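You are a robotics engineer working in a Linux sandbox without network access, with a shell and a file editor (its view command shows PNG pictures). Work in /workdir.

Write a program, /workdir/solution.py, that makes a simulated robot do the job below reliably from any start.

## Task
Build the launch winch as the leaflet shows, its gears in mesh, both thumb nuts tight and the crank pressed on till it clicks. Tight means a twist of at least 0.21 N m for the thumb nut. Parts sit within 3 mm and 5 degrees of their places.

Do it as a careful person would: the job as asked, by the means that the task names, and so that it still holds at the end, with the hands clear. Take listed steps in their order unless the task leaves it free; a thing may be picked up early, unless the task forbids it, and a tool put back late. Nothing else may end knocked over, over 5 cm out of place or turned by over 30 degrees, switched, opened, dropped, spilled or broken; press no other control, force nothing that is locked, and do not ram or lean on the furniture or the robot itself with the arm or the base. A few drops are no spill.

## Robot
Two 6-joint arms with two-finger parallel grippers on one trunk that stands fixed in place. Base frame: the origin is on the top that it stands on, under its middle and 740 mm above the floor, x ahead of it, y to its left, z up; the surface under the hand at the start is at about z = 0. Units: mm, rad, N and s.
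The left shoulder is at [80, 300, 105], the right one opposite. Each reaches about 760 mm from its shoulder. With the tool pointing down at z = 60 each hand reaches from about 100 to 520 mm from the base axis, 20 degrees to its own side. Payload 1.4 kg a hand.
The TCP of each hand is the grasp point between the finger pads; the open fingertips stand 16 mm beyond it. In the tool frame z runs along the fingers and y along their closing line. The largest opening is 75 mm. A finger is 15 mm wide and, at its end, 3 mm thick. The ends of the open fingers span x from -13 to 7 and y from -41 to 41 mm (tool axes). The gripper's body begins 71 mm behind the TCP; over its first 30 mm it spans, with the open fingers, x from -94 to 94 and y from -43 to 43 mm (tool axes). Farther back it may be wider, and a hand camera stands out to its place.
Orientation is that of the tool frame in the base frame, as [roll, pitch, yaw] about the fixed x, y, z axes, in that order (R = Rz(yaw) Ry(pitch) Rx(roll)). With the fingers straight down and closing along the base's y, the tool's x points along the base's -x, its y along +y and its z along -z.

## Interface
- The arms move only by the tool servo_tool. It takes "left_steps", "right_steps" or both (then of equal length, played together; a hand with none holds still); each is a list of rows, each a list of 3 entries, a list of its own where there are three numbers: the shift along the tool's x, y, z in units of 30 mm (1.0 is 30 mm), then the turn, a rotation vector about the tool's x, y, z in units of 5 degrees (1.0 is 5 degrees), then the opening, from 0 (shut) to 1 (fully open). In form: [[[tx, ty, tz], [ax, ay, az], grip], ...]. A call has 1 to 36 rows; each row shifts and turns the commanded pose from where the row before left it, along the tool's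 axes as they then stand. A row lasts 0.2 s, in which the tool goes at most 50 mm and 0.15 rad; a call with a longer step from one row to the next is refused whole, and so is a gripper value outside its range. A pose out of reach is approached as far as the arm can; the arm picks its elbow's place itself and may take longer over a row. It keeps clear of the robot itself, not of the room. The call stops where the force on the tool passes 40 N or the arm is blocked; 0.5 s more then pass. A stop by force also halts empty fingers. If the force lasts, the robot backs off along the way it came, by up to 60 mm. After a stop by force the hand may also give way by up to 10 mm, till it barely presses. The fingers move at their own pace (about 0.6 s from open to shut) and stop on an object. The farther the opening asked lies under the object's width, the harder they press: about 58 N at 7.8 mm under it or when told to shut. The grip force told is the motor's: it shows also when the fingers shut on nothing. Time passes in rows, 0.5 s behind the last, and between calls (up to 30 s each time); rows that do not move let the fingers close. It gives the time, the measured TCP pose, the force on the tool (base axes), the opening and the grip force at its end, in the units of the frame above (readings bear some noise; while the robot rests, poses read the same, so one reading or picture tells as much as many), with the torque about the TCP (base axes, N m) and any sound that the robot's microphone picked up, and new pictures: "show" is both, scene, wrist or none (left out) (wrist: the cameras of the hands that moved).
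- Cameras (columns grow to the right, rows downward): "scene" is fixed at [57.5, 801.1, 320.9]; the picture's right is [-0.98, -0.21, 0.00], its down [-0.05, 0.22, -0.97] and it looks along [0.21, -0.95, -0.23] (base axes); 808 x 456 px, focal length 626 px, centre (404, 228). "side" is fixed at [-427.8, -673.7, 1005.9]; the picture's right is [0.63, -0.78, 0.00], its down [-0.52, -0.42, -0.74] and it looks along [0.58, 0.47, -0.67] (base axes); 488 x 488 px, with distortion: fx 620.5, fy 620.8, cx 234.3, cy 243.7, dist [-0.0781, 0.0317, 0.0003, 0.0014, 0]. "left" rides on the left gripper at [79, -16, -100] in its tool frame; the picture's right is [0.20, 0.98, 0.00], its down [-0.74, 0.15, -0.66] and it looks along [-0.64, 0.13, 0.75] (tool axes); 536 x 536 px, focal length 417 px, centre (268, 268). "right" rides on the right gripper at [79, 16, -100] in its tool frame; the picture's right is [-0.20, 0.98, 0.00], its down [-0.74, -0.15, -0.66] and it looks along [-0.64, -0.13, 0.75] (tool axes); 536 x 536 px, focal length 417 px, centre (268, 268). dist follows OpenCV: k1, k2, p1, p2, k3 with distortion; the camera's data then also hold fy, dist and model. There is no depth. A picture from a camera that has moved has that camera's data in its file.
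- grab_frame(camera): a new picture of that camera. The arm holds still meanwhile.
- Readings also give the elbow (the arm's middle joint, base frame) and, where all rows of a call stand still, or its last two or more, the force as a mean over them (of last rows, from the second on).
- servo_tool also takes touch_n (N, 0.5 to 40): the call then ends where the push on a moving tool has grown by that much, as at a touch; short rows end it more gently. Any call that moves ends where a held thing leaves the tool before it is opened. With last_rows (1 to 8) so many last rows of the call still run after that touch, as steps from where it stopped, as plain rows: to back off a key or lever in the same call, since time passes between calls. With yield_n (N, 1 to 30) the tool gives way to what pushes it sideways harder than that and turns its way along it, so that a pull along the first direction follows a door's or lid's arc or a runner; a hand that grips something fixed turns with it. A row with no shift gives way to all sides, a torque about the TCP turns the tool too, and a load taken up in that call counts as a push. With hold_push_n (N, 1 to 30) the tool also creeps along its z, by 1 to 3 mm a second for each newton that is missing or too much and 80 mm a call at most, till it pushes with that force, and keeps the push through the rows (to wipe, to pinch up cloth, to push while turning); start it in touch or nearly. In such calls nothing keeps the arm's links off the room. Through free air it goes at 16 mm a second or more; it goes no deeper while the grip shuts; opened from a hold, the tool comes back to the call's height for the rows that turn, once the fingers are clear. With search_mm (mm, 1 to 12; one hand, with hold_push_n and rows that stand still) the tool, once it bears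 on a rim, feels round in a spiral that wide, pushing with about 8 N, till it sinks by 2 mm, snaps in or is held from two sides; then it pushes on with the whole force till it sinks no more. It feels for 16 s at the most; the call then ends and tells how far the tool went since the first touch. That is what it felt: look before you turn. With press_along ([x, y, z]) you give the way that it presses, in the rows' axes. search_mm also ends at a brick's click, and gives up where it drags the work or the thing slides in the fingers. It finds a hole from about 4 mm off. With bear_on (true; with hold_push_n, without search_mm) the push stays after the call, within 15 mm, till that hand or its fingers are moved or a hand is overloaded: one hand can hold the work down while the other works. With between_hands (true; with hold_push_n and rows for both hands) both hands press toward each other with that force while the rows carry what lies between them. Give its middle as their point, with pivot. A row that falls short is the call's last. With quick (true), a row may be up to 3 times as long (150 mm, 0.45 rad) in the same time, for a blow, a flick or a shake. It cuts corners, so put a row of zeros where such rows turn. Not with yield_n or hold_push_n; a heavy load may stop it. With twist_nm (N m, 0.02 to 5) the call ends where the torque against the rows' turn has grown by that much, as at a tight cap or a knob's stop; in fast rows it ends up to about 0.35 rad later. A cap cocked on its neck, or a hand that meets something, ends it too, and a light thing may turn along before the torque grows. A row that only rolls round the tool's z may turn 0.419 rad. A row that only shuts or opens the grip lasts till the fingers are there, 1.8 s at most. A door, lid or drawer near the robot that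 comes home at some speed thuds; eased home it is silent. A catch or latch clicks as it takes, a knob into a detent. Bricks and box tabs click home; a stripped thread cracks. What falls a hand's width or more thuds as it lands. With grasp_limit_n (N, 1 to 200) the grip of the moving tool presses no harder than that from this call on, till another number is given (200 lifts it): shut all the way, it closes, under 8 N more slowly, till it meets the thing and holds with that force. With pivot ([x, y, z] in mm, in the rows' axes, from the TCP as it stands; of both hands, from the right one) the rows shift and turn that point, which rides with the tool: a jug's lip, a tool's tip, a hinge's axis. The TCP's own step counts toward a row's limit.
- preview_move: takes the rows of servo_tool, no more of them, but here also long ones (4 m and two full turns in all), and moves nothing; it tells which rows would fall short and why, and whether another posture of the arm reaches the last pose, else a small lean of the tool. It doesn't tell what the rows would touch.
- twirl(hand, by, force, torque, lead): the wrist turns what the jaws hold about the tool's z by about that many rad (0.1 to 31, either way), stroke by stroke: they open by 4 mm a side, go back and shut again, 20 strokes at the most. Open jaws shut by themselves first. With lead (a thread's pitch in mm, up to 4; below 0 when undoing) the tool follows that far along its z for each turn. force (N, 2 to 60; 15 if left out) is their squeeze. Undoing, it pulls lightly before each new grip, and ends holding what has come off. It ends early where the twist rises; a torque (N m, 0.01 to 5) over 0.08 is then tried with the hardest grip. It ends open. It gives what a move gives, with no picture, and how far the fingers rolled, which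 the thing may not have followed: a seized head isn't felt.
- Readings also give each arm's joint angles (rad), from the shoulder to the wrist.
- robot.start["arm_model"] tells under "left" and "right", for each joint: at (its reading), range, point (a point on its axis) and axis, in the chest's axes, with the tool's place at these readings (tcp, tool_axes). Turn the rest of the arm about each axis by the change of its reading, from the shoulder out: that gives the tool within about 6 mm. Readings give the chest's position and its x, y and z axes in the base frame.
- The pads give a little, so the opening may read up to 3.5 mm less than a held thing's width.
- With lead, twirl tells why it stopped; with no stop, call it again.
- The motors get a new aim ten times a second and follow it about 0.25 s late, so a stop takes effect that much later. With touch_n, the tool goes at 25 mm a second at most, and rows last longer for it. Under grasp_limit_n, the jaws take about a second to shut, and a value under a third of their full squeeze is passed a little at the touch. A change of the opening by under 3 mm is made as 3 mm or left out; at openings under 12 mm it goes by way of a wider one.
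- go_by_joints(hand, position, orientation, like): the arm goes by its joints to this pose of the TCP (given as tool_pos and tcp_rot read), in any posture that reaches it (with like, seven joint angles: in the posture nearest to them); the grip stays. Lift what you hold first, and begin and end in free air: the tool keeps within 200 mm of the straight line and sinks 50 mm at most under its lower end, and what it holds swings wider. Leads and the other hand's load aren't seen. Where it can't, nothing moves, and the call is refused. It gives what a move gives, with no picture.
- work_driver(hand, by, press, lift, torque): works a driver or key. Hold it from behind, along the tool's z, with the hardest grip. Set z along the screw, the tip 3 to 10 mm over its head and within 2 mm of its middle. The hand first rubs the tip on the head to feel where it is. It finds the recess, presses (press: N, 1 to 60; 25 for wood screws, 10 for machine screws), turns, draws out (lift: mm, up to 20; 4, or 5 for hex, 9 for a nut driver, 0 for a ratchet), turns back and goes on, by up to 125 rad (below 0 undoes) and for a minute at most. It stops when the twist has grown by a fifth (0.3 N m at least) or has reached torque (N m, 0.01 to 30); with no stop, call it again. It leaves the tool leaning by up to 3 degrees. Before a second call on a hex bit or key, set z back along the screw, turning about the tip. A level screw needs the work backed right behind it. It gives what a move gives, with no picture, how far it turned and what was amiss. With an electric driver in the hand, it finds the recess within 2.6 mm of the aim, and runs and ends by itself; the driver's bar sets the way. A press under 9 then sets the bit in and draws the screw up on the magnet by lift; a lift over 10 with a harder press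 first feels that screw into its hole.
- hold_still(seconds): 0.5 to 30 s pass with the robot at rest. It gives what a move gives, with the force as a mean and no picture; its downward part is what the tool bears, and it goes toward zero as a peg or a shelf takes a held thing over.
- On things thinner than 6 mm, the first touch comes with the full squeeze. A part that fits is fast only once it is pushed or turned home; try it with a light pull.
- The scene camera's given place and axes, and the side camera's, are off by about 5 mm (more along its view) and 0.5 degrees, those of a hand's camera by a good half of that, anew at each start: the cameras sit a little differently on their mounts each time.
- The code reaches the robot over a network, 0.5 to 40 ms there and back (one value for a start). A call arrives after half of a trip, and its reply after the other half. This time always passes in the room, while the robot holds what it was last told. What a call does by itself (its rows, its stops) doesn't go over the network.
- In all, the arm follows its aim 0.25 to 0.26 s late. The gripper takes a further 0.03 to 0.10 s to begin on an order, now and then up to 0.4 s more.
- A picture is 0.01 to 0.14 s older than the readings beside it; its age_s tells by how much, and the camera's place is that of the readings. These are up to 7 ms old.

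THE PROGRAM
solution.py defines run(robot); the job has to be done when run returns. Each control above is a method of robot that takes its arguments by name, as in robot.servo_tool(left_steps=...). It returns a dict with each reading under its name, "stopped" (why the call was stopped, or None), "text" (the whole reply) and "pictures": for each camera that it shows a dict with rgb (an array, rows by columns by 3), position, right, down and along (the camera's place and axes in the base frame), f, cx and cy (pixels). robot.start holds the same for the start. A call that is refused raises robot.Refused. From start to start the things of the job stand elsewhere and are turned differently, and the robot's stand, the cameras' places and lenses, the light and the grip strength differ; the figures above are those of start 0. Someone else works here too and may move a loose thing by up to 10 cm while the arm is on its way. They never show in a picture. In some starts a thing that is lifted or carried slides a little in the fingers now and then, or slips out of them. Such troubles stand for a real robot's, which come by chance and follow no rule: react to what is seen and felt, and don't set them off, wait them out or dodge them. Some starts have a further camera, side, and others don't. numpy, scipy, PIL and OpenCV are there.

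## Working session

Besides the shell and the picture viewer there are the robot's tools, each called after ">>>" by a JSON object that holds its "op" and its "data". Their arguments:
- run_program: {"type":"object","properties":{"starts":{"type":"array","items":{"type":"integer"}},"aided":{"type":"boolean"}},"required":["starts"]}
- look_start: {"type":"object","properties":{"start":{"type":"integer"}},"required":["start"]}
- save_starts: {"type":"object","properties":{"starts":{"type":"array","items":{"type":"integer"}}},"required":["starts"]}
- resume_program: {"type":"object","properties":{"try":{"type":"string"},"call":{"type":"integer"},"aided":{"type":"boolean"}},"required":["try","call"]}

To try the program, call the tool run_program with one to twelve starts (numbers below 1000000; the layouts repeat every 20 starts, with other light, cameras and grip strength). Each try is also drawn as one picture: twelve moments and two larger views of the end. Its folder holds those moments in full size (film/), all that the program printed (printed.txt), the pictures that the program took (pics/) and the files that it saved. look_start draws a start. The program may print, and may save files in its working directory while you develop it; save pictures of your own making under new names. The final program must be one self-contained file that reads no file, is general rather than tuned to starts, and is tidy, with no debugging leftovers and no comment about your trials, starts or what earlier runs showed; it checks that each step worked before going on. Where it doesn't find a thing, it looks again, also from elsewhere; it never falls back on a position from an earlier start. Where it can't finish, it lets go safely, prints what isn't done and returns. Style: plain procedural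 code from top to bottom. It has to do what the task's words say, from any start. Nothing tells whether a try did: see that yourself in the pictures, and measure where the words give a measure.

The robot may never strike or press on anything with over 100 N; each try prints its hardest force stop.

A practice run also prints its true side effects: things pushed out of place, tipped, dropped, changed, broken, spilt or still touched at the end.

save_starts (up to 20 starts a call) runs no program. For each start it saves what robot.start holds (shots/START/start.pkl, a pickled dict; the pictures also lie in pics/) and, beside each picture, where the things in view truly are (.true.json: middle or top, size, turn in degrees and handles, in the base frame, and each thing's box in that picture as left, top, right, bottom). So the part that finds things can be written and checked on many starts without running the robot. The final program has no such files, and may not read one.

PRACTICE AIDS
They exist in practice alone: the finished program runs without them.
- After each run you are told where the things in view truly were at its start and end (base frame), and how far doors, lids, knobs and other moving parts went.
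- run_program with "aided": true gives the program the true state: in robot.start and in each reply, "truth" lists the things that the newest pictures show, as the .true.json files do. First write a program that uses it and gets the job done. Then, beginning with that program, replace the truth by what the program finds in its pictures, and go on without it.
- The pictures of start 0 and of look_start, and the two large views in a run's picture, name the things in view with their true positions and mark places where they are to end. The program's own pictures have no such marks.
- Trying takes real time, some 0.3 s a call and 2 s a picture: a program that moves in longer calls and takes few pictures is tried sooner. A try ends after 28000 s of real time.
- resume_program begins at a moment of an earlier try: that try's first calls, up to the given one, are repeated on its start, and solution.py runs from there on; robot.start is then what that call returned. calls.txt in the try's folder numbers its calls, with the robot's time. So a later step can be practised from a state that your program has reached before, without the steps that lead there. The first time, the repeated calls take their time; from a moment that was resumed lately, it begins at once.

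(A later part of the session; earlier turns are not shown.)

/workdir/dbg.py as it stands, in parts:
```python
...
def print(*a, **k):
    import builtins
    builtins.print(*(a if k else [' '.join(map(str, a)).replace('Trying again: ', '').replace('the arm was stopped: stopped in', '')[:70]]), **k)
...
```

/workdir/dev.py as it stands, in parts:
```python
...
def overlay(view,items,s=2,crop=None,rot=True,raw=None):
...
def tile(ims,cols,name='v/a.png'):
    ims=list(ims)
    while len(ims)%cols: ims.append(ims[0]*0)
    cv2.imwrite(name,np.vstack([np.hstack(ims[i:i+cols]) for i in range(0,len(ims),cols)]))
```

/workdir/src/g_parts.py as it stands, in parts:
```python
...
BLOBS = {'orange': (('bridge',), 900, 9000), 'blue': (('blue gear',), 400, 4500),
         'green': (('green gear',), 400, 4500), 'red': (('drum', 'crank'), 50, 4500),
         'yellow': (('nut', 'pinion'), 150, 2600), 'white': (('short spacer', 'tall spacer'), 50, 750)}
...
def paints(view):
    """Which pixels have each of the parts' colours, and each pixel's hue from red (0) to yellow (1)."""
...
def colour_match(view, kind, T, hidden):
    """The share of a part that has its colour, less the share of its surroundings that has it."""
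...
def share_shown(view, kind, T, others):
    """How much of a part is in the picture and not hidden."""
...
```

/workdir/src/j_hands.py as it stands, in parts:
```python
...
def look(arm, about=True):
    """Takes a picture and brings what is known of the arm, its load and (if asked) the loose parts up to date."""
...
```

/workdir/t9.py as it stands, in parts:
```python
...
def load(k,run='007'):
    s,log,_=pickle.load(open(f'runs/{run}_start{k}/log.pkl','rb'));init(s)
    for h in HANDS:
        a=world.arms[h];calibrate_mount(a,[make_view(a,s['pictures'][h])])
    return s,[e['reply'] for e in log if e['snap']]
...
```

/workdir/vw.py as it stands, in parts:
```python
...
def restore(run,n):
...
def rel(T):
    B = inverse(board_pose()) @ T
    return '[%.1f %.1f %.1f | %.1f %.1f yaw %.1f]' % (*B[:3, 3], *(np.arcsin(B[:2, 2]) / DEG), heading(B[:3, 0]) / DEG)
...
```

```bash
cd /workdir; cat runs/028_start127/printed.txt; grep -n "stopped\|TOUCH(stopped" runs/028_start127/trace.txt | grep -v "touch" | cut -c1-220 | head; echo; cat runs/028_start114/printed.txt; grep -n "locate\|! " runs/028_start114/trace.txt | grep -v "set_in\|do_step" | cut -c1-140 | tail -32
```

```text
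the arm was stopped: DROP pinion.
the arm was stopped: DROP tall spacer.
the arm was stopped: DROP bridge.
the arm was stopped: DROP nut.
the arm was stopped: DROP nut.
the crank is not where it was.
ALL DONE
real 1533 cpu 150 MB 234 calls 603 clock 1026
79:#57   feel 1.5 7 TOUCH(stopped in row 10 (right hand): the force on the tool change) err [-0.3  0.4  2.5] 0.1deg [1.3 17.7 12.1 | -1.2 -0.4 yaw 30.1] F[-0.2  0.5  3.9] w8.4
118:#85   feel 1.5 7 TOUCH(stopped in row 9 (right hand): the force on the tool changed) err [-0.1   0.02  2.43] 0.2deg [0.8 -23.2 12.0 | -0.6 -0.0 yaw -30.5] F[-1.  -0.6  3.6] w8.8
157:#113   feel 1.5 7 TOUCH(stopped in row 8 (right hand): the force on the tool changed) err [0.09 0.23 2.86] 0.1deg [-0.2 -63.0 12.5 | -0.1 0.1 yaw -0.6] F[-1.5 -1.1  1.2] w8.4
185:#131   ! follow the arm was stopped: DROP pinion
186:#131   ! bring the arm was stopped: DROP pinion
187:#131   ! set_in the arm was stopped: DROP pinion
188:#131   ! do_step the arm was stopped: DROP pinion
222:#158   feel 1.5 7 TOUCH(stopped in row 9 (right hand): the force on the tool changed) err [ 0.2  -0.62  3.56] 0.2deg [0.0 56.3 13.2 | -0.5 0.5 yaw 15.2] F[-0.3  0.3  1.8] w14.8
263:#189   feel 1.5 7 TOUCH(stopped in row 12 (right hand): the force on the tool change) err [-1.25  0.29  2.25] 0.1deg [0.5 -23.2 25.9 | 0.1 0.3 yaw 0.1] F[-0.2 -1.4  4. ] w16.0
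292:#208   ! follow the arm was stopped: DROP tall spacer

the arm was stopped: DROP axle.
the arm was stopped: DROP axle.
 row 4 (right hand): the held thing left the tool; the commanded pose 
the arm was stopped: DROP short spacer.
 row 4 (right hand): the held thing left the tool; the commanded pose 
the arm was stopped: DROP drum.
no drum is to be found.
the arm was stopped: DROP nut.
the nut cannot be taken as it lies.
 row 18 (right hand): the held thing left the tool; the commanded pose
ALL DONE
real 3097 cpu 508 MB 229 calls 1157 clock 2392
515:#375 locate tall spacer 0.92 d198 [-12.1 -250.5 8.7 | -0.0 0.0 yaw -1.5]
556:#404 locate blue gear 0.86 d204 [89.8 -294.1 8.1 | 0.1 0.2 yaw -28.4]
569:#417   ! glide the arm was stopped: stopped in row 4 (right hand): the held thing left the tool; the commanded pose is now the measured 
570:#417   ! pick_up the arm was stopped: stopped in row 4 (right hand): the held thing left the tool; the commanded pose is now the measure
578:#424 locate blue gear 0.69 d245 [91.3 -298.1 7.4 | 0.1 0.1 yaw -37.0]
640:#474 locate green gear 0.93 d198 [54.7 311.4 7.3 | 0.1 -0.1 yaw 39.7]
683:#505 locate drum 0.69 d234 [15.0 -179.4 7.3 | -0.0 0.1 yaw -3.4]
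701:#518   ! follow the arm was stopped: DROP drum
702:#518   ! bring the arm was stopped: DROP drum
768:#581 locate drum 0.82 d176 [47.9 -142.2 39.8 | 6.3 37.5 yaw 130.9]
887:#675   ! locate no drum is to be found
946:#730 locate drum 0.86 d187 [-17.9 -235.5 35.2 | -0.1 -0.3 yaw -172.9]
978:#753 locate drum 0.86 d166 [-10.8 -197.8 37.5 | -5.8 58.2 yaw 27.0]
1010:#773 locate drum 0.83 d180 [-21.4 -187.9 7.8 | 0.1 0.2 yaw -4.4]
1088:#841 locate bridge 0.96 d256 [123.7 1.2 17.5 | 0.1 -0.0 yaw 0.2]
1130:#872 locate nut 0.94 d256 [-7.7 172.3 8.5 | -0.0 -0.0 yaw 33.8]
1149:#885   ! follow the arm was stopped: DROP nut
1150:#885   ! bring the arm was stopped: DROP nut
1158:#889 locate nut 0.81 d291 [25.8 192.3 23.0 | 0.0 0.0 yaw -178.9]
1162:#891 locate nut 0.77 d185 [25.5 191.8 23.3 | 0.0 0.1 yaw -179.6]
1191:#911 locate nut 0.90 d225 [-55.6 -284.1 9.9 | -0.0 0.0 yaw 2.3]
1241:#950 locate nut 0.69 d141 [7.5 182.4 23.0 | 87.9 -0.3 yaw -93.9]
1259:#957   ! pick_up the nut cannot be taken as it lies
1263:#957 locate nut 0.79 d182 [7.8 182.3 23.2 | 88.3 1.7 yaw -179.1]
1286:#971   ! follow the arm was stopped: stopped in row 18 (right hand): the held thing left the tool; the commanded pose is now the measur
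1287:#971   ! bring the arm was stopped: stopped in row 18 (right hand): the held thing left the tool; the commanded pose is now the measure
1288:#971   ! put_down the arm was stopped: stopped in row 18 (right hand): the held thing left the tool; the commanded pose is now the meas
1300:#984 locate nut 0.88 d304 [-2.7 -170.1 8.7 | 0.0 0.0 yaw 1.0]
1375:#1049 locate crank 0.98 d284 [173.8 108.2 20.7 | -62.6 -27.4 yaw -62.7]
1380:#1052 locate crank 0.87 d188 [174.4 107.7 20.0 | -62.7 -27.3 yaw -62.8]
1428:#1072 locate crank 0.74 d165 [94.1 -163.0 20.6 | -84.0 5.5 yaw -96.0]
1460:#1092 locate crank 0.98 d183 [70.6 -157.6 9.3 | -1.0 1.4 yaw 137.8]
```

```bash
cd /workdir; grep -n "passed\|40 N\|over 40" runs/028_start127/trace.txt runs/028_start127/calls.txt | cut -c1-250 | head; head -3 runs/028_start127/calls.txt; python3 - <<'P'
import pickle,zlib,numpy as np
f=open('runs/028_start127/log.z','rb')
while f.peek(1):
    e=pickle.loads(zlib.decompress(pickle.load(f)))
    if 'reply' in e:
        r=e['reply']
        s=r.get('stopped')
        F=max(np.linalg.norm(r[h+'_contact_force']) for h in('left','right'))
        if F>20 or (s and 'changed' not in s): print(e['n'],round(F,1),s and s[:200], {k:v for k,v in e['args'].items() if 'steps' not in k})
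P
./tf 028_start114 581 140
```

```text
runs/028_start127/trace.txt:495:#355    HEARD heard: thud stops so far: 1, the hardest at 40 N
runs/028_start127/trace.txt:870:#601    HEARD heard: snap stops so far: 1, the hardest at 40 N stopped in 
1 3.2 s servo_tool
2 6.5 s servo_tool
3 7.2 s servo_tool
290 0.7 stopped in row 1 (right hand): the force on the tool passed its limit at 40 N (the readings are from after the stop); the commanded pose is now the measured one {'show': 'none'}
#581 look r pic 188 reg tool [30.0 -122.1 79.4 | 1.2 -3.2 yaw 120.4]
#581 locate drum 0.82 d176 [47.9 -142.2 39.8 | 6.3 37.5 yaw 130.9]
#581 plan drum [47.9 -142.2 39.8 | 6.3 37.5 yaw 130.9] None
#581 plan drum [47.9 -142.2 39.8 | 6.3 37.5 yaw 130.9] right cost 5.4 lean 7
#581 plan drum [47.9 -142.2 39.8 | 6.3 37.5 yaw 130.9] right cost 3.9 lean 6
#581 plan drum [47.9 -142.2 39.8 | 6.3 37.5 yaw 130.9] right cost 6.0 lean 7
#581 plan drum [47.9 -142.2 39.8 | 6.3 37.5 yaw 130.9] right cost 4.6 lean 6
#581 relay ('right', '11.5', '[2.5 -243.3 41.2 | -34.4 14.5 yaw 57.3]')
#583 look r pic 189 reg tool [47.7 -136.6 79.3 | 1.4 -5.7 yaw 83.7]
#583 plan drum [47.2 -142.7 41.5 | 6.3 37.6 yaw 130.6] right cost 3.8 lean 6
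#590 look r pic 190 reg held 0.79 [48.5 -142.6 39.9 | 6.4 37.4 yaw 130.7] inhand [0.6  0.34 0.62 0.13 0.23 0.14]
#592 MARK pick_up clock 1223
#592 route low [79. 86. 86. 66.]
#594 look r pic 191 reg held 0.80 [2.9 -241.9 67.6 | -34.4 14.8 yaw -163.6] inhand [ 0.62  0.28  0.67 -0.06  0.06  0.03]
#594 MARK bring clock 1227
#600 look r pic 192 reg tool [1.8 -240.5 82.3 | 3.8 -6.1 yaw 151.6]
#600 MARK put_down clock 1236
#603 look r pic 193 reg tool [17.9 -226.0 209.6 | 14.2 -5.1 yaw 56.7]
#605 look r pic 194 reg tool [-16.8 -207.5 81.3 | -0.7 -2.6 yaw 75.3]
#607 look r pic 195 reg tool [98.3 -136.6 142.8 | 0.3 -1.1 yaw 77.1]
#609 look r pic 196 reg tool [83.0 -20.7 145.3 | 0.1 0.3 yaw -55.3]
#611 look r pic 197 reg tool [104.5 154.8 138.6 | 14.0 13.4 yaw -34.6]
#613 look r pic 198 reg tool [-48.6 183.6 173.9 | 7.4 13.5 yaw -13.8]
#616 look r pic 199 reg tool [-31.4 -305.9 217.6 | 11.8 -10.4 yaw 36.5]
#618 look r pic 200 reg tool [-21.5 -205.6 78.5 | 0.1 -2.7 yaw 90.4]
#620 look r pic 201 reg tool [80.5 -24.8 144.5 | 0.5 -0.8 yaw 96.7]
#623 look l pic 202 reg tool [-157.4 20.3 142.3 | 3.7 -19.2 yaw 137.2]
#626 look r pic 203 reg tool [118.0 -258.8 177.1 | 14.4 -4.2 yaw -162.8]
#628 look r pic 204 reg tool [-178.8 183.0 140.0 | 0.2 -0.2 yaw -168.3]
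#630 look r pic 205 reg tool [51.0 98.5 174.2 | 11.6 9.0 yaw 116.7]
#632 look r pic 206 reg tool [99.1 -130.4 143.1 | 0.5 0.6 yaw 110.2]
#635 look l pic 207 reg tool [-162.5 18.4 143.6 | 3.1 -19.7 yaw 29.5]
#637 look l pic 208 NOREG tool [92.7 464.9 145.7 | 0.8 0.5 yaw 76.4]
#640 look r pic 209 reg tool [-26.2 -308.3 210.1 | 11.6 -9.7 yaw 71.1]
#643 look r pic 210 NOREG tool [-170.8 224.0 179.7 | 2.4 14.9 yaw -29.0]
#645 look r pic 211 reg tool [-174.8 190.9 142.7 | 0.8 0.0 yaw 157.0]
#647 look r pic 212 reg tool [111.1 -12.3 173.8 | 13.5 5.0 yaw 164.2]
#649 look r pic 213 reg tool [111.3 154.6 142.4 | 14.9 13.4 yaw -102.5]
#651 look r pic 214 reg tool [-13.5 250.4 136.2 | 9.1 17.2 yaw -81.8]
#653 look r pic 215 reg tool [-30.7 31.3 211.4 | 12.8 9.8 yaw 116.6]
#655 look r pic 216 reg tool [30.8 -138.0 210.2 | 14.8 -0.0 yaw 109.9]
#657 look r pic 217 reg tool [28.6 -345.3 145.1 | 0.3 0.3 yaw 37.0]
#659 look r pic 218 reg tool [-9.4 -210.9 77.5 | -10.5 -16.6 yaw 61.2]
#662 look r pic 219 NOREG tool [-168.4 221.9 168.7 | 3.0 13.9 yaw 4.8]
#664 look r pic 220 reg tool [-71.0 155.0 146.0 | 0.2 0.3 yaw -13.5]
#666 look r pic 221 reg tool [120.8 -262.9 175.6 | 13.6 -5.3 yaw 125.6]
#669 look l pic 222 reg tool [-149.3 20.0 139.4 | 3.7 -19.2 yaw -2.6]
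#671 look l pic 223 reg tool [49.1 222.2 177.8 | 12.7 -10.1 yaw 104.0]
#673 look l pic 224 reg tool [-189.1 201.9 211.1 | 2.6 -14.9 yaw 100.7]
#675 look l pic 225 reg tool [-157.1 22.8 140.2 | 3.6 -18.9 yaw 101.8]
#675   ! locate no drum is to be found
#675 MARK recovered clock 1455
#678 look r pic 226 reg tool [84.4 -244.6 148.8 | 0.5 0.2 yaw 56.4]
#680 look r pic 227 reg tool [-12.4 -212.6 77.3 | -2.3 -2.9 yaw 60.3]
#682 look r pic 228 reg tool [30.8 -135.8 209.7 | 15.2 -0.7 yaw 77.0]
#684 look r pic 229 reg tool [14.6 -224.2 208.2 | 14.1 -4.8 yaw 89.5]
#686 look r pic 230 reg tool [-12.4 -195.9 81.7 | -4.9 -18.5 yaw 77.4]
#688 look r pic 231 reg tool [80.7 -25.5 144.0 | 0.6 -0.7 yaw -55.0]
#690 look r pic 232 reg tool [104.8 156.5 138.4 | 13.9 13.0 yaw -34.9]
#692 look r pic 233 reg tool [-48.2 184.6 171.8 | 7.3 13.6 yaw -13.8]
#695 look l pic 234 reg tool [-162.2 23.2 145.1 | 3.1 -19.6 yaw 136.7]
#698 look r pic 235 reg tool [100.5 -129.9 147.5 | 0.3 0.8 yaw -109.8]
#700 look r pic 236 reg tool [-28.4 -307.6 211.4 | 11.0 -9.5 yaw 37.3]
#702 look r pic 237 reg tool [-10.7 -199.7 80.3 | -7.1 -29.7 yaw 75.7]
#704 look r pic 238 reg tool [-183.4 117.1 201.1 | 3.0 13.5 yaw 155.9]
#706 look r pic 239 reg tool [-16.8 252.4 141.2 | 9.2 17.3 yaw 169.9]
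#708 look r pic 240 reg tool [18.4 -47.8 208.9 | 14.5 5.4 yaw 97.5]
#710 look r pic 241 reg tool [115.7 -258.2 172.3 | 13.5 -3.9 yaw 124.3]
#712 look r pic 242 reg tool [79.7 -21.6 142.7 | 0.5 0.0 yaw -89.5]
#714 look r pic 243 reg tool [-176.6 218.8 171.6 | 1.5 13.7 yaw -62.2]
#717 look l pic 244 NOREG tool [-162.0 15.0 143.7 | 3.3 -19.8 yaw 29.7]
#720 look r pic 245 reg tool [-28.5 -303.6 208.7 | 11.4 -9.6 yaw 70.3]
#723 look l pic 246 reg tool [113.3 339.0 178.0 | 14.1 -5.1 yaw -128.3]
#725 look l pic 247 reg tool [-172.2 92.5 174.3 | 2.9 -14.5 yaw -154.6]
#728 look r pic 248 reg tool [26.7 -348.4 145.1 | 0.3 -0.2 yaw -114.4]
#730 look r pic 249 reg tool [-43.2 -256.8 80.9 | 8.4 16.9 yaw -118.9]
#730 locate drum 0.86 d187 [-17.9 -235.5 35.2 | -0.1 -0.3 yaw -172.9]
#730 plan drum [-17.9 -235.5 35.2 | -0.1 -0.3 yaw -172.9] None
#730 plan drum [-17.9 -235.5 35.2 | -0.1 -0.3 yaw -172.9] right cost 5.2 lean -44
#730 relay ('right', '5.2', '[-16.5 -200.2 38.3 | 60.0 0.9 yaw -179.0]')
#732 look r pic 250 reg tool [-22.5 -237.5 74.0 | 25.0 33.5 yaw 53.5]
#732 plan drum [-19.1 -235.6 35.4 | -0.0 0.0 yaw -173.0] right cost 4.2 lean -44
#740 look r pic 251 reg held 0.59 [-23.7 -230.6 33.9 | -1.7 1.3 yaw -172.9] inhand [-0.04  0.96 -0.86 -0.17 -0.34 -0.25]
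#743 look r pic 252 reg held 0.83 [-23.6 -230.9 35.4 | -2.4 0.7 yaw -172.4] inhand [-0.74  0.99  0.08  0.81  0.44 -0.56]
#745 MARK pick_up clock 1649
#745 route low [69. 85. 85. 65.]
#747 look r pic 253 reg held 0.80 [-15.4 -198.9 66.0 | 0.2 61.3 yaw 25.8] inhand [-0.84  1.02  0.3   0.77  0.63 -0.58]
#747 MARK bring clock 1657
#753 look r pic 254 reg tool [-14.6 -196.9 80.5 | 0.3 16.5 yaw -90.0]
#753 MARK put_down clock 1666
#753 locate drum 0.86 d166 [-10.8 -197.8 37.5 | -5.8 58.2 yaw 27.0]
#753 plan drum [-10.8 -197.8 37.5 | -5.8 58.2 yaw 27.0] None
#753 plan drum [-10.8 -197.8 37.5 | -5.8 58.2 yaw 27.0] right cost 7.1 lean 43
#753 plan drum [-10.8 -197.8 37.5 | -5.8 58.2 yaw 27.0] None
#753 plan drum [-10.8 -197.8 37.5 | -5.8 58.2 yaw 27.0] right cost 8.2 lean 43
#753 relay ('right', '6.0', '[-14.8 -180.2 28.2 | 48.0 0.7 yaw 1.0]')
#756 look r pic 255 reg tool [-25.8 -193.8 74.1 | 24.8 -34.9 yaw 93.6]
#756 plan drum [-10.5 -200.4 38.9 | -5.8 57.7 yaw 27.2] right cost 6.1 lean 43
#763 look r pic 256 reg held 0.83 [-11.1 -201.4 37.6 | -5.5 57.5 yaw 27.1] inhand [ 0.13 -0.84  0.13 -0.18  0.08  0.11]
#765 MARK pick_up clock 1694
#765 route low [76. 78. 78. 58.]
#767 look r pic 257 reg held 0.87 [-18.5 -181.5 51.3 | 21.6 41.1 yaw -38.7] inhand [ 0.02 -0.55 -0.04  0.01  0.12  0.03]
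#767 MARK bring clock 1698
#773 look r pic 258 reg tool [-16.7 -178.0 74.8 | 15.0 27.5 yaw 60.9]
#773 MARK put_down clock 1708
#773 locate drum 0.83 d180 [-21.4 -187.9 7.8 | 0.1 0.2 yaw -4.4]
#773 plan drum [-21.4 -187.9 7.8 | 0.1 0.2 yaw -4.4] right cost 2.7 lean 8
#775 look r pic 259 reg tool [-18.7 -184.0 78.4 | 2.2 -7.7 yaw 105.8]
#775 plan drum [-20.8 -187.9 8.3 | -0.1 0.4 yaw -3.7] right cost 1.9 lean 8
#781 look r pic 260 reg held 0.87 [-21.1 -188.9 7.2 | -0.3 1.1 yaw -4.1] inhand [-0.15 -0.24 -0.05 -0.65 -0.13 -0.2 ]
#783 MARK pick_up clock 1726
#783 route high [ 79. 160. 160. 160. 160. 139.]
#785 look r pic 261 reg held 0.88 [-1.4 -67.5 106.4 | 0.9 0.7 yaw 64.7] inhand [-0.28 -0.    0.01 -0.37 -0.04 -0.29]
#785 MARK bring clock 1731
#787 look r pic 262 reg held 0.89 [-0.9 -64.4 97.1 | 0.0 0.1 yaw 67.4] inhand [-0.31  0.07  0.08 -0.36 -0.01 -0.31]
#789 look r pic 263 reg held 0.89 [-0.0 -62.3 90.3 | -0.1 -0.0 yaw 67.9] inhand [-0.32  0.1   0.09 -0.33 -0.02 -0.34]
#791 look r pic 264 reg held 0.88 [-0.5 -61.7 88.1 | -0.0 -0.3 yaw 67.8] inhand [-0.33  0.15  0.11 -0.31  0.   -0.33]
#793 look r pic 265 reg held 0.90 [0.1 -61.5 85.9 | 0.2 -0.1 yaw 67.9] inhand [-0.36  0.14  0.11 -0.32  0.03 -0.38]
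#795 look r pic 266 reg held 0.88 [-0.8 -61.8 83.3 | 0.1 -0.2 yaw 67.9] inhand [-0.32  0.11  0.09 -0.33 -0.02 -0.32]
#797 look r pic 267 reg held 0.87 [-0.0 -61.6 84.3 | -0.1 -0.3 yaw 67.8] inhand [-0.35  0.15  0.1  -0.31  0.03 -0.37]
#799 look r pic 268 reg held 0.88 [0.6 -61.4 85.2 | -0.3 -0.3 yaw 67.8] inhand [-0.34  0.15  0.1  -0.3   0.02 -0.35]
#801 look r pic 269 reg held 0.88 [1.4 -62.5 87.0 | -0.2 -0.3 yaw 67.5] inhand [-0.34  0.17  0.1  -0.29  0.02 -0.36]
#803 look r pic 270 reg held 0.88 [-0.3 -63.4 81.5 | -0.0 -0.1 yaw 67.4] inhand [-0.35  0.14  0.09 -0.33  0.04 -0.39]
#805 look r pic 271 reg held 0.86 [0.2 -63.3 90.4 | -0.1 -0.3 yaw 67.5] inhand [-0.32  0.09  0.04 -0.36 -0.   -0.36]
#807 look r pic 272 reg held 0.89 [1.0 -63.8 91.1 | -0.3 0.1 yaw 67.5] inhand [-0.32  0.05  0.02 -0.39 -0.03 -0.37]
#809 look r pic 273 reg held 0.88 [-1.0 -64.3 89.1 | 0.3 0.3 yaw 67.6] inhand [-0.34  0.14  0.07 -0.32  0.01 -0.35]
#811 look r pic 274 reg held 0.88 [-0.5 -63.1 86.9 | 0.4 0.3 yaw 67.7] inhand [-0.37  0.17  0.1  -0.3   0.04 -0.42]
#813 look r pic 275 reg held 0.88 [-0.7 -63.1 81.7 | 0.3 0.2 yaw 67.7] inhand [-0.36  0.19  0.11 -0.31  0.02 -0.4 ]
#815 look r pic 276 reg held 0.89 [-0.0 -59.8 81.0 | -1.8 2.1 yaw 68.1] inhand [ 0.08 -1.06  0.03 -2.82 -0.87 -0.39]
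#817 look r pic 277 reg held 0.88 [8.0 -53.9 88.1 | -2.9 0.8 yaw 68.1] inhand [ 0.1  -1.04  0.06 -2.86 -0.91 -0.37]
#819 look r pic 278 reg held 0.89 [2.5 -60.2 88.2 | -1.0 0.1 yaw 67.1] inhand [ 0.08 -0.99  0.1  -2.82 -0.89 -0.39]
#821 look r pic 279 reg held 0.87 [1.7 -61.7 86.7 | -0.4 0.0 yaw 67.3] inhand [ 0.09 -0.97  0.11 -2.82 -0.9  -0.38]
#823 look r pic 280 reg held 0.87 [0.6 -62.6 85.3 | 0.1 0.0 yaw 67.5] inhand [ 0.06 -0.97  0.11 -2.83 -0.88 -0.45]
#825 look r pic 281 reg held 0.87 [-2.5 -63.5 81.8 | 0.7 0.1 yaw 67.8] inhand [ 0.06 -0.97  0.13 -2.83 -0.89 -0.43]
#827 look r pic 282 reg held 0.85 [-0.1 -62.7 92.6 | 0.2 -0.1 yaw 67.8] inhand [ 0.05 -0.92  0.13 -2.79 -0.88 -0.46]
#829 look r pic 283 reg held 0.85 [-2.1 -63.2 90.7 | 0.6 0.2 yaw 67.8] inhand [ 0.05 -0.94  0.12 -2.8  -0.87 -0.47]
#831 look r pic 284 reg held 0.85 [-1.1 -62.3 86.3 | 0.0 -0.0 yaw 67.9] inhand [ 0.04 -0.94  0.14 -2.82 -0.87 -0.47]
#833 look r pic 285 reg held 0.86 [-1.1 -62.4 81.6 | -0.3 -0.1 yaw 67.9] inhand [ 0.07 -0.95  0.14 -2.85 -0.92 -0.44]
#835 look r pic 286 reg held 0.90 [1.9 -64.2 43.7 | 2.2 -0.6 yaw 67.4] inhand [ 0.5  -2.31  0.2  -5.67 -1.89 -0.58]
#835 MARK engage clock 1820
```

```bash
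cd /workdir; cat vw.py; python3 vw.py 028_start114 600,605,618,659,680,730; cat t70.py; cat dev.py
```

```text
# vw.py RUN call[,call...] [crop] : re-run look() offline on logged pictures and draw overlays into v/a.png
from dev import *
import sys
class Stub:
    def __init__(s,r): s.r=r
    def servo_tool(s,**k): return s.r
_logs={}
def getlog(run):
    import zlib
    if run not in _logs and os.path.exists(f'/workdir/runs/{run}/log.z'):
        f=open(f'/workdir/runs/{run}/log.z','rb');log=[];marks={}
        while f.peek(1):
            e=pickle.loads(zlib.decompress(pickle.load(f)))
            if e.get('snap'): e['snap']=zlib.compress(e['snap'],1)
            if 'start' in e: start=e['start']
            elif 'mark' in e: marks[e['mark']]=(e['name'],e['snap'])
            else: log.append(e)
        _logs[run]=start,log,marks
    if run not in _logs: _logs.clear(); _logs[run]=pickle.load(open(f'/workdir/runs/{run}/log.pkl','rb'))
    return _logs[run]
def restore(run,n):
    e=next(e for e in getlog(run)[1] if e['n']>=n and e['snap'])
    unsnap(e['snap']);r=dict(e['reply']);hand=list(r['pictures'])[0]
    if 'rgb' not in r['pictures'][hand]:
        names=sorted(glob.glob(f'/workdir/runs/{run}/pics/*.png'),key=lambda f:int(os.path.basename(f).split('_')[0]))
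        name=names[-sum(1 for x in getlog(run)[1] if x['snap'] and x['n']>=e['n'])];assert hand in name
        r['pictures']={hand:dict(r['pictures'][hand],rgb=cv2.imread(name)[:,:,::-1])}
    world.reply=r;world.robot=Stub(r)
    return world.arms[hand],e
def unsnap(s):
    import zlib
    world.astray=set();world.tried=[];world.chance=np.random.default_rng(0)
    vars(world).update(pickle.loads(s if s[0]==0x80 else zlib.decompress(s)))
def at_mark(run,n):
    _,log,marks=getlog(run);unsnap(marks[n][1]);world.reply=[e for e in log if e['n']<=n][-1]['reply']
def rel(T):
    B = inverse(board_pose()) @ T
    return '[%.1f %.1f %.1f | %.1f %.1f yaw %.1f]' % (*B[:3, 3], *(np.arcsin(B[:2, 2]) / DEG), heading(B[:3, 0]) / DEG)
def show(run,n,crop=0,about=True,s=None,draw=True):
    arm,e=restore(run,n);v=look(arm,about and not arm.held)
    items=things_in(v) if draw else []
    if arm.held: print(e['n'],'held %.2f'%arm.held.found,rel(held_pose(arm)))
    else: print(e['n'],v.registered,[(p.kind,round(p.merit,2),rel(p.pose)) for p in world.parts if p.view==v.number])
    im=overlay(v,items,s or (2 if crop else 1),(tool_now(arm)[:3,3]+tool_now(arm)[:3,2]*(15 if arm.held else 40),crop) if crop else None)
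    cv2.putText(im,str(e['n']),(5,20),0,.7,(255,255,255),2);return im
if __name__=='__main__':
    crop=int(sys.argv[3]) if len(sys.argv)>3 else 0
    ns=[int(n) for n in sys.argv[2].split(',')]
    tile([show(sys.argv[1],n,crop,draw=len(sys.argv)<5) for n in ns],min(len(ns),3))
600 True []
605 True []
618 True []
659 True []
680 True []
730 True [('bridge', np.float64(0.96), '[123.7 1.2 17.5 | 0.1 -0.0 yaw 0.2]'), ('nut', np.float64(0.88), '[-54.5 -285.5 9.4 | -0.0 0.0 yaw 2.6]'), ('drum', np.float64(0.86), '[-17.9 -235.5 35.2 | -0.1 -0.3 yaw -172.9]')]
from bench import *
import dev
for k in list(BLOBS):
    if k!='orange': del BLOBS[k]
D=dev.__dict__;D['see_axles']=D['see_stray_axles']=lambda v:None
_odd=oddness;_fp=fit_part;last=[0];rows=[]
def fp(*a,**k):
    r=_fp(*a,**k);last[0]=r[1];return r
def odd(view,kind,T,others,hidden):
    o=_odd(view,kind,T,others,hidden)
    rows.append((last[0]-o,'found %.2f odd %.2f col %.2f rings %.2f shown %.2f %s up%d'%(last[0],o,colour_match(view,kind,T,hidden),wrong_rings(view,T,hidden),share_shown(view,kind,T,others),rel(T),T[2,2]>0),T));return o
D['oddness']=odd;D['fit_part']=fp
_gs=guesses_at;G=[]
def gs(*a):
    r=_gs(*a);G.append(r);return r
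D['guesses_at']=gs
ims=[]
for a in sys.argv[1:]:
    run,n=a.split(':');n=int(n);rows.clear();G.clear()
    arm,e=restore(run,n);world.parts=[p for p in world.parts if p.fixed];v=look(arm,True)
    print(a,'astray' ,'bridge' in world.astray,[np.round(carry(inverse(board_pose()),c),0) for k,c,t in truths(getlog(run)[1],e['n']) if k=='bridge'],[(len(g),rel(g[0]),rel(g[-1])) for g in G if g])
    rows.sort(key=lambda r:-r[0])
    for r in rows[:1]+[r for r in rows if r[2][2,2]*rows[0][2][2,2]<0][:2]: print('   %.2f'%r[0],r[1])
    im=overlay(v,[('bridge',r[2]) for r in rows[:1]],1,rot=False)
    m=np.uint8(np.clip(v.rgb,0,255))[:,:,::-1].copy(); m[v.paints['orange']]=(0,255,0); m[v.paints['yellow']]=(255,0,0); m[v.paints['red']]=(255,0,255)
    ims+=[cv2.resize(x,None,fx=.75,fy=.75,interpolation=cv2.INTER_AREA) for x in (im,m)]
tile(ims,4)
import glob,pickle,os,json,time
for _f in sorted(glob.glob(os.environ.get('SRC','/workdir/src')+'/[a-y]*.py')): exec(compile(open(_f).read(),_f,'exec'))
np.set_printoptions(suppress=True,linewidth=200,precision=2)
def init(start,board=None):
    world.reply=start;world.parts=[];world.pictures=0;world.board_found=board is not None
    world.state=np.zeros(2*ARM_STATES+4);world.doubt=np.diag(np.r_[ARM_DOUBT,ARM_DOUBT,30,30,.5,5*DEG]**2)
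    if board is not None: world.state[-4:-2]=board
    world.arms={h:make_arm(start,h) for h in HANDS}
def overlay(view,items,s=2,crop=None,rot=True,raw=None):
    im=cv2.resize(np.uint8(np.clip(view.tones**2-4,0,255))[:,:,::-1],None,fx=s,fy=s,interpolation=cv2.INTER_CUBIC)
    for kind,T in items:
        P,W=visible_edges(view,view.camera,kind,T,[o for o in items if o[1] is not T])
        for x,y in (project(view,view.camera,carry(T,P))+.5)*s-.5:
            cv2.circle(im,(int(x*8),int(y*8)),7,(255,0,255) if 'green' in kind else (0,255,0),-1,cv2.LINE_AA,3)
    if crop is not None:
        c=(project(view,view.camera,np.array(crop[0],float))+.5)*s;im=cv2.getRectSubPix(im,(crop[1],crop[1]),tuple(c))
    return np.ascontiguousarray(im[::-1,::-1]) if rot else im
def tile(ims,cols,name='v/a.png'):
    ims=list(ims)
    while len(ims)%cols: ims.append(ims[0]*0)
    cv2.imwrite(name,np.vstack([np.hstack(ims[i:i+cols]) for i in range(0,len(ims),cols)]))
```

View /workdir/v/a.png

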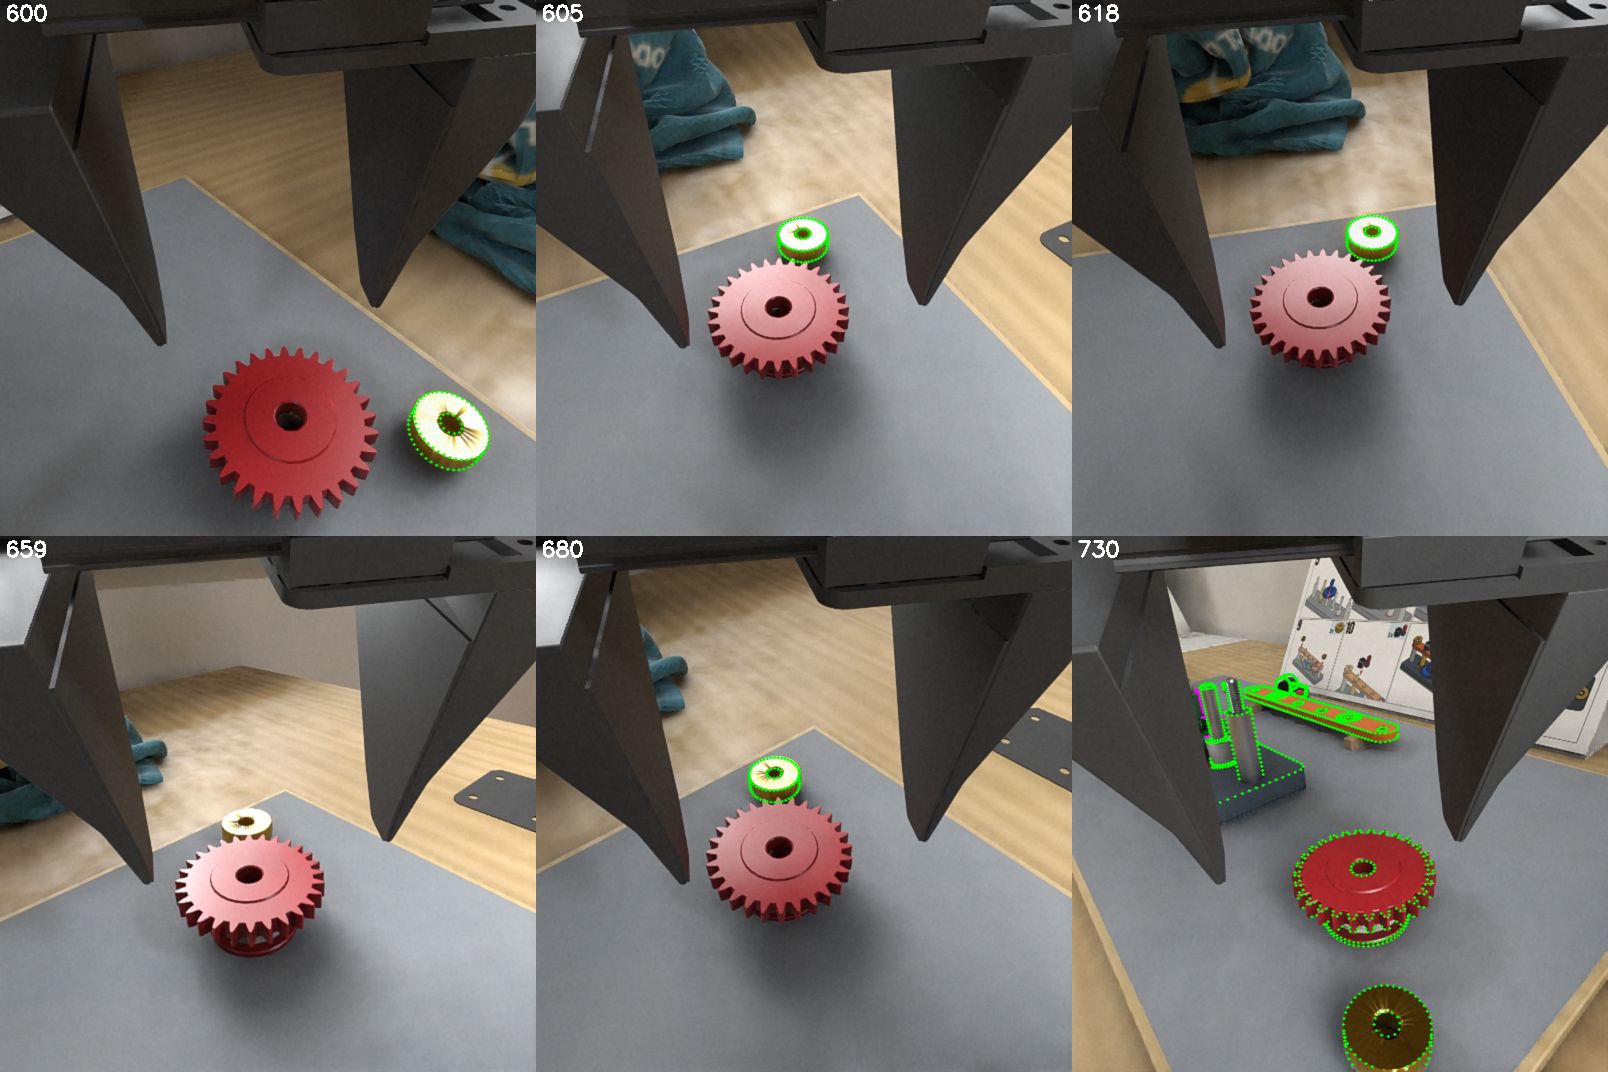

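```bash
cd /workdir; export OMP_NUM_THREADS=1; cat > t73.py <<'P'
from vw import *
import dev
D=dev.__dict__
col=sys.argv[1]
for k in list(BLOBS):
    if k!=col: del BLOBS[k]
D['see_axles']=D['see_stray_axles']=lambda v:None
_odd=oddness;_fp=fit_part;last=[0];rows=[]
def fp(*a,**k):
    r=_fp(*a,**k);last[0]=r[1];return r
def odd(view,kind,T,others,hidden):
    o=_odd(view,kind,T,others,hidden)
    rows.append((last[0]-o,'%s found %.2f odd %.2f col %.2f shown %.2f %s up%d'%(kind,last[0],o,colour_match(view,kind,T,hidden),share_shown(view,kind,T,others),rel(T),T[2,2]>0),T,kind));return o
D['oddness']=odd;D['fit_part']=fp
_b=blobs_of
def bl(*a):
    for b,ar in _b(*a): print('   blob',int(ar)); yield b,ar
D['blobs_of']=bl
ims=[]
for a in sys.argv[2:]:
    run,n=a.split(':');n=int(n);rows.clear();print(a)
    arm,e=restore(run,n);v=look(arm,True)
    rows.sort(key=lambda r:-r[0])
    for r in rows[:3]: print('   %.2f'%r[0],r[1])
    im=overlay(v,[(r[3],r[2]) for r in rows[:1]],1,rot=False)
    m=np.uint8(np.clip(v.rgb,0,255))[:,:,::-1].copy(); m[v.paints[col]]=(255,0,255)
    ims+=[cv2.resize(x,None,fx=.6,fy=.6,interpolation=cv2.INTER_AREA) for x in (im,m)]
tile(ims,4)
P
python3 t73.py red 028_start114:{600,605,618,659}; cat bench.py
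```

```text
028_start114:600
   blob 2602
028_start114:605
   blob 220
   blob 72
   -0.30 crank found 0.41 odd 0.72 col -0.19 shown 0.90 [-51.1 -285.1 28.9 | 10.7 38.8 yaw 54.6] up0
   -0.30 crank found 0.42 odd 0.72 col -0.20 shown 0.95 [-49.7 -279.8 14.9 | 17.0 28.6 yaw 67.8] up1
   -0.37 crank found 0.40 odd 0.77 col -0.26 shown 1.00 [-45.8 -231.0 14.8 | 30.8 11.1 yaw 11.8] up1
028_start114:618
   blob 200
   blob 67
   -0.25 crank found 0.45 odd 0.69 col -0.16 shown 1.00 [-47.0 -231.1 15.2 | 33.8 8.3 yaw 15.6] up1
   -0.26 crank found 0.43 odd 0.69 col -0.15 shown 1.00 [-46.7 -231.8 14.4 | 32.4 9.2 yaw 16.6] up1
   -0.26 crank found 0.44 odd 0.70 col -0.16 shown 1.00 [-46.9 -231.5 14.7 | 33.3 8.5 yaw 15.8] up1
028_start114:659
   blob 421
   blob 72
   0.22 crank found 0.49 odd 0.27 col 0.37 shown 0.93 [-52.3 -280.3 14.1 | 13.5 22.9 yaw 47.3] up1
   0.19 crank found 0.46 odd 0.28 col 0.37 shown 0.93 [-52.4 -280.5 14.7 | 14.5 23.9 yaw 47.4] up1
   0.08 crank found 0.48 odd 0.40 col 0.21 shown 0.90 [-51.4 -291.1 28.4 | 19.6 34.1 yaw 56.2] up0
# bench.py [half] : single-picture detection against truth
from vw import *
from vw import _logs
import sys
NAMES={'steel axle':'axle','pinion shaft':'pinion','short spacer':'short spacer','tall spacer':'tall spacer','drum gear':'drum','bridge plate':'bridge','thumb nut':'nut','winch crank':'crank'}
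def kind_of(t): return ('blue gear' if t['size'][2]>40 else 'green gear') if t['name']=='double gear' else NAMES.get(t['name'])
def truths(log,n):
    "latest truth of that picture, in my board frame"
    e=next(e for e in log if e['n']==n)
    fr=[t for x in log if x['n']<=n+40 for t in x['reply'].get('truth',[]) if t['name']=='winch frame'][-1]
    F=pose((*fr['centre'][:2],0),Z*(fr['yaw']+90)*DEG)
    return [(kind_of(t),carry(board_pose()@inverse(F),t['centre']),t) for t in e['reply']['truth'] if kind_of(t)]
def centre(p): return carry(p.pose,(9.2,0,19.5)) if p.kind=='crank' else place_of(p)
def one(run,n,verbose=False):
    arm,e=restore(run,n)
    if arm.held or not world.board_found or arm.grey is None: return []
    world.parts=[p for p in world.parts if p.fixed]
    t0=time.time();v=look(arm);dt=time.time()-t0
    out=[];used=set()
    for kind,c,t in truths(getlog(run)[1],e['n']):
        if any(p.fixed and np.linalg.norm(centre(p)-c)<9 for p in world.parts): continue
        near=[p for p in world.parts if not p.fixed and COLOUR.get(p.kind)==COLOUR.get(kind) and np.linalg.norm(centre(p)-c)<25]
        d=np.linalg.norm(c-v.camera[:3,3])
        if near:
            p=min(near,key=lambda p:np.linalg.norm(centre(p)-c));used.add(id(p))
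            tilt=np.arccos(np.clip(p.pose[2,2],-1,1))/DEG
            bad='KIND' if p.kind!=kind else 'TILT' if abs(tilt-t['tilt'])>8 else 'OFF' if np.linalg.norm(centre(p)-c)>(4 if v.registered else 9) else 'ok'
            out.append((run,e['n'],kind,bad,d,v.registered,p.merit,centre(p)-c,tilt,t['tilt']))
        else:
            q=new_part(kind,pose(c-middle_of(kind)))
            if plainly_shown(v,q) and (kind!='axle' or d<300): out.append((run,e['n'],kind,'MISS',d,v.registered,0,c*0,0,t['tilt']))
    for p in world.parts:
        if not p.fixed and id(p) not in used: out.append((run,e['n'],p.kind,'GHOST',p.distance,v.registered,p.merit,carry(inverse(board_pose()),centre(p)),0,0))
    out.append((run,e['n'],'time','t',dt,0,0,0,0,0))
    return out
def line(o): return '%s #%d %s %s d%.0f %s m%.2f %s tilt %.0f/%d'%(o[0][4:],o[1],o[2],o[3],o[4],'reg' if o[5] else 'NOREG',o[6],np.round(o[7],0),o[8],o[9])
def work(run):
    out=[];last=-99
    for e in getlog(run)[1]:
        if e['snap'] and (e['n']<45 or e['n']>last+9):
            r=one(run,e['n']);out+=r
            if r:last=e['n']
    _logs.clear()
    return out
def report(res,most=60):
    import collections
    print('time/pic %.2f'%np.mean([o[4] for o in res if o[2]=='time']),'pics',sum(o[2]=='time' for o in res))
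    res=[o for o in res if o[2]!='time']
    for kind in SHAPES:
        r=[o for o in res if o[2]==kind]
        if r: print(kind.ljust(13),'near',dict(collections.Counter(o[3] for o in r if o[4]<NEAR)),' far',dict(collections.Counter(o[3] for o in r if o[4]>=NEAR)))
    for o in [o for o in res if o[3]!="ok" and (o[4]<NEAR or o[3]=="GHOST" and o[2]!="bridge")][:most]: print(line(o))
if __name__=='__main__':
    from multiprocessing import Pool
    runs=sys.argv[1:] or ['015_start%d'%k for k in (2,3,4,5,8,10,13,14,17,19)]
    res=sum(Pool(2).map(work,runs,1),[]);pickle.dump(res,open('v/bench.pkl','wb'));report(res)
```

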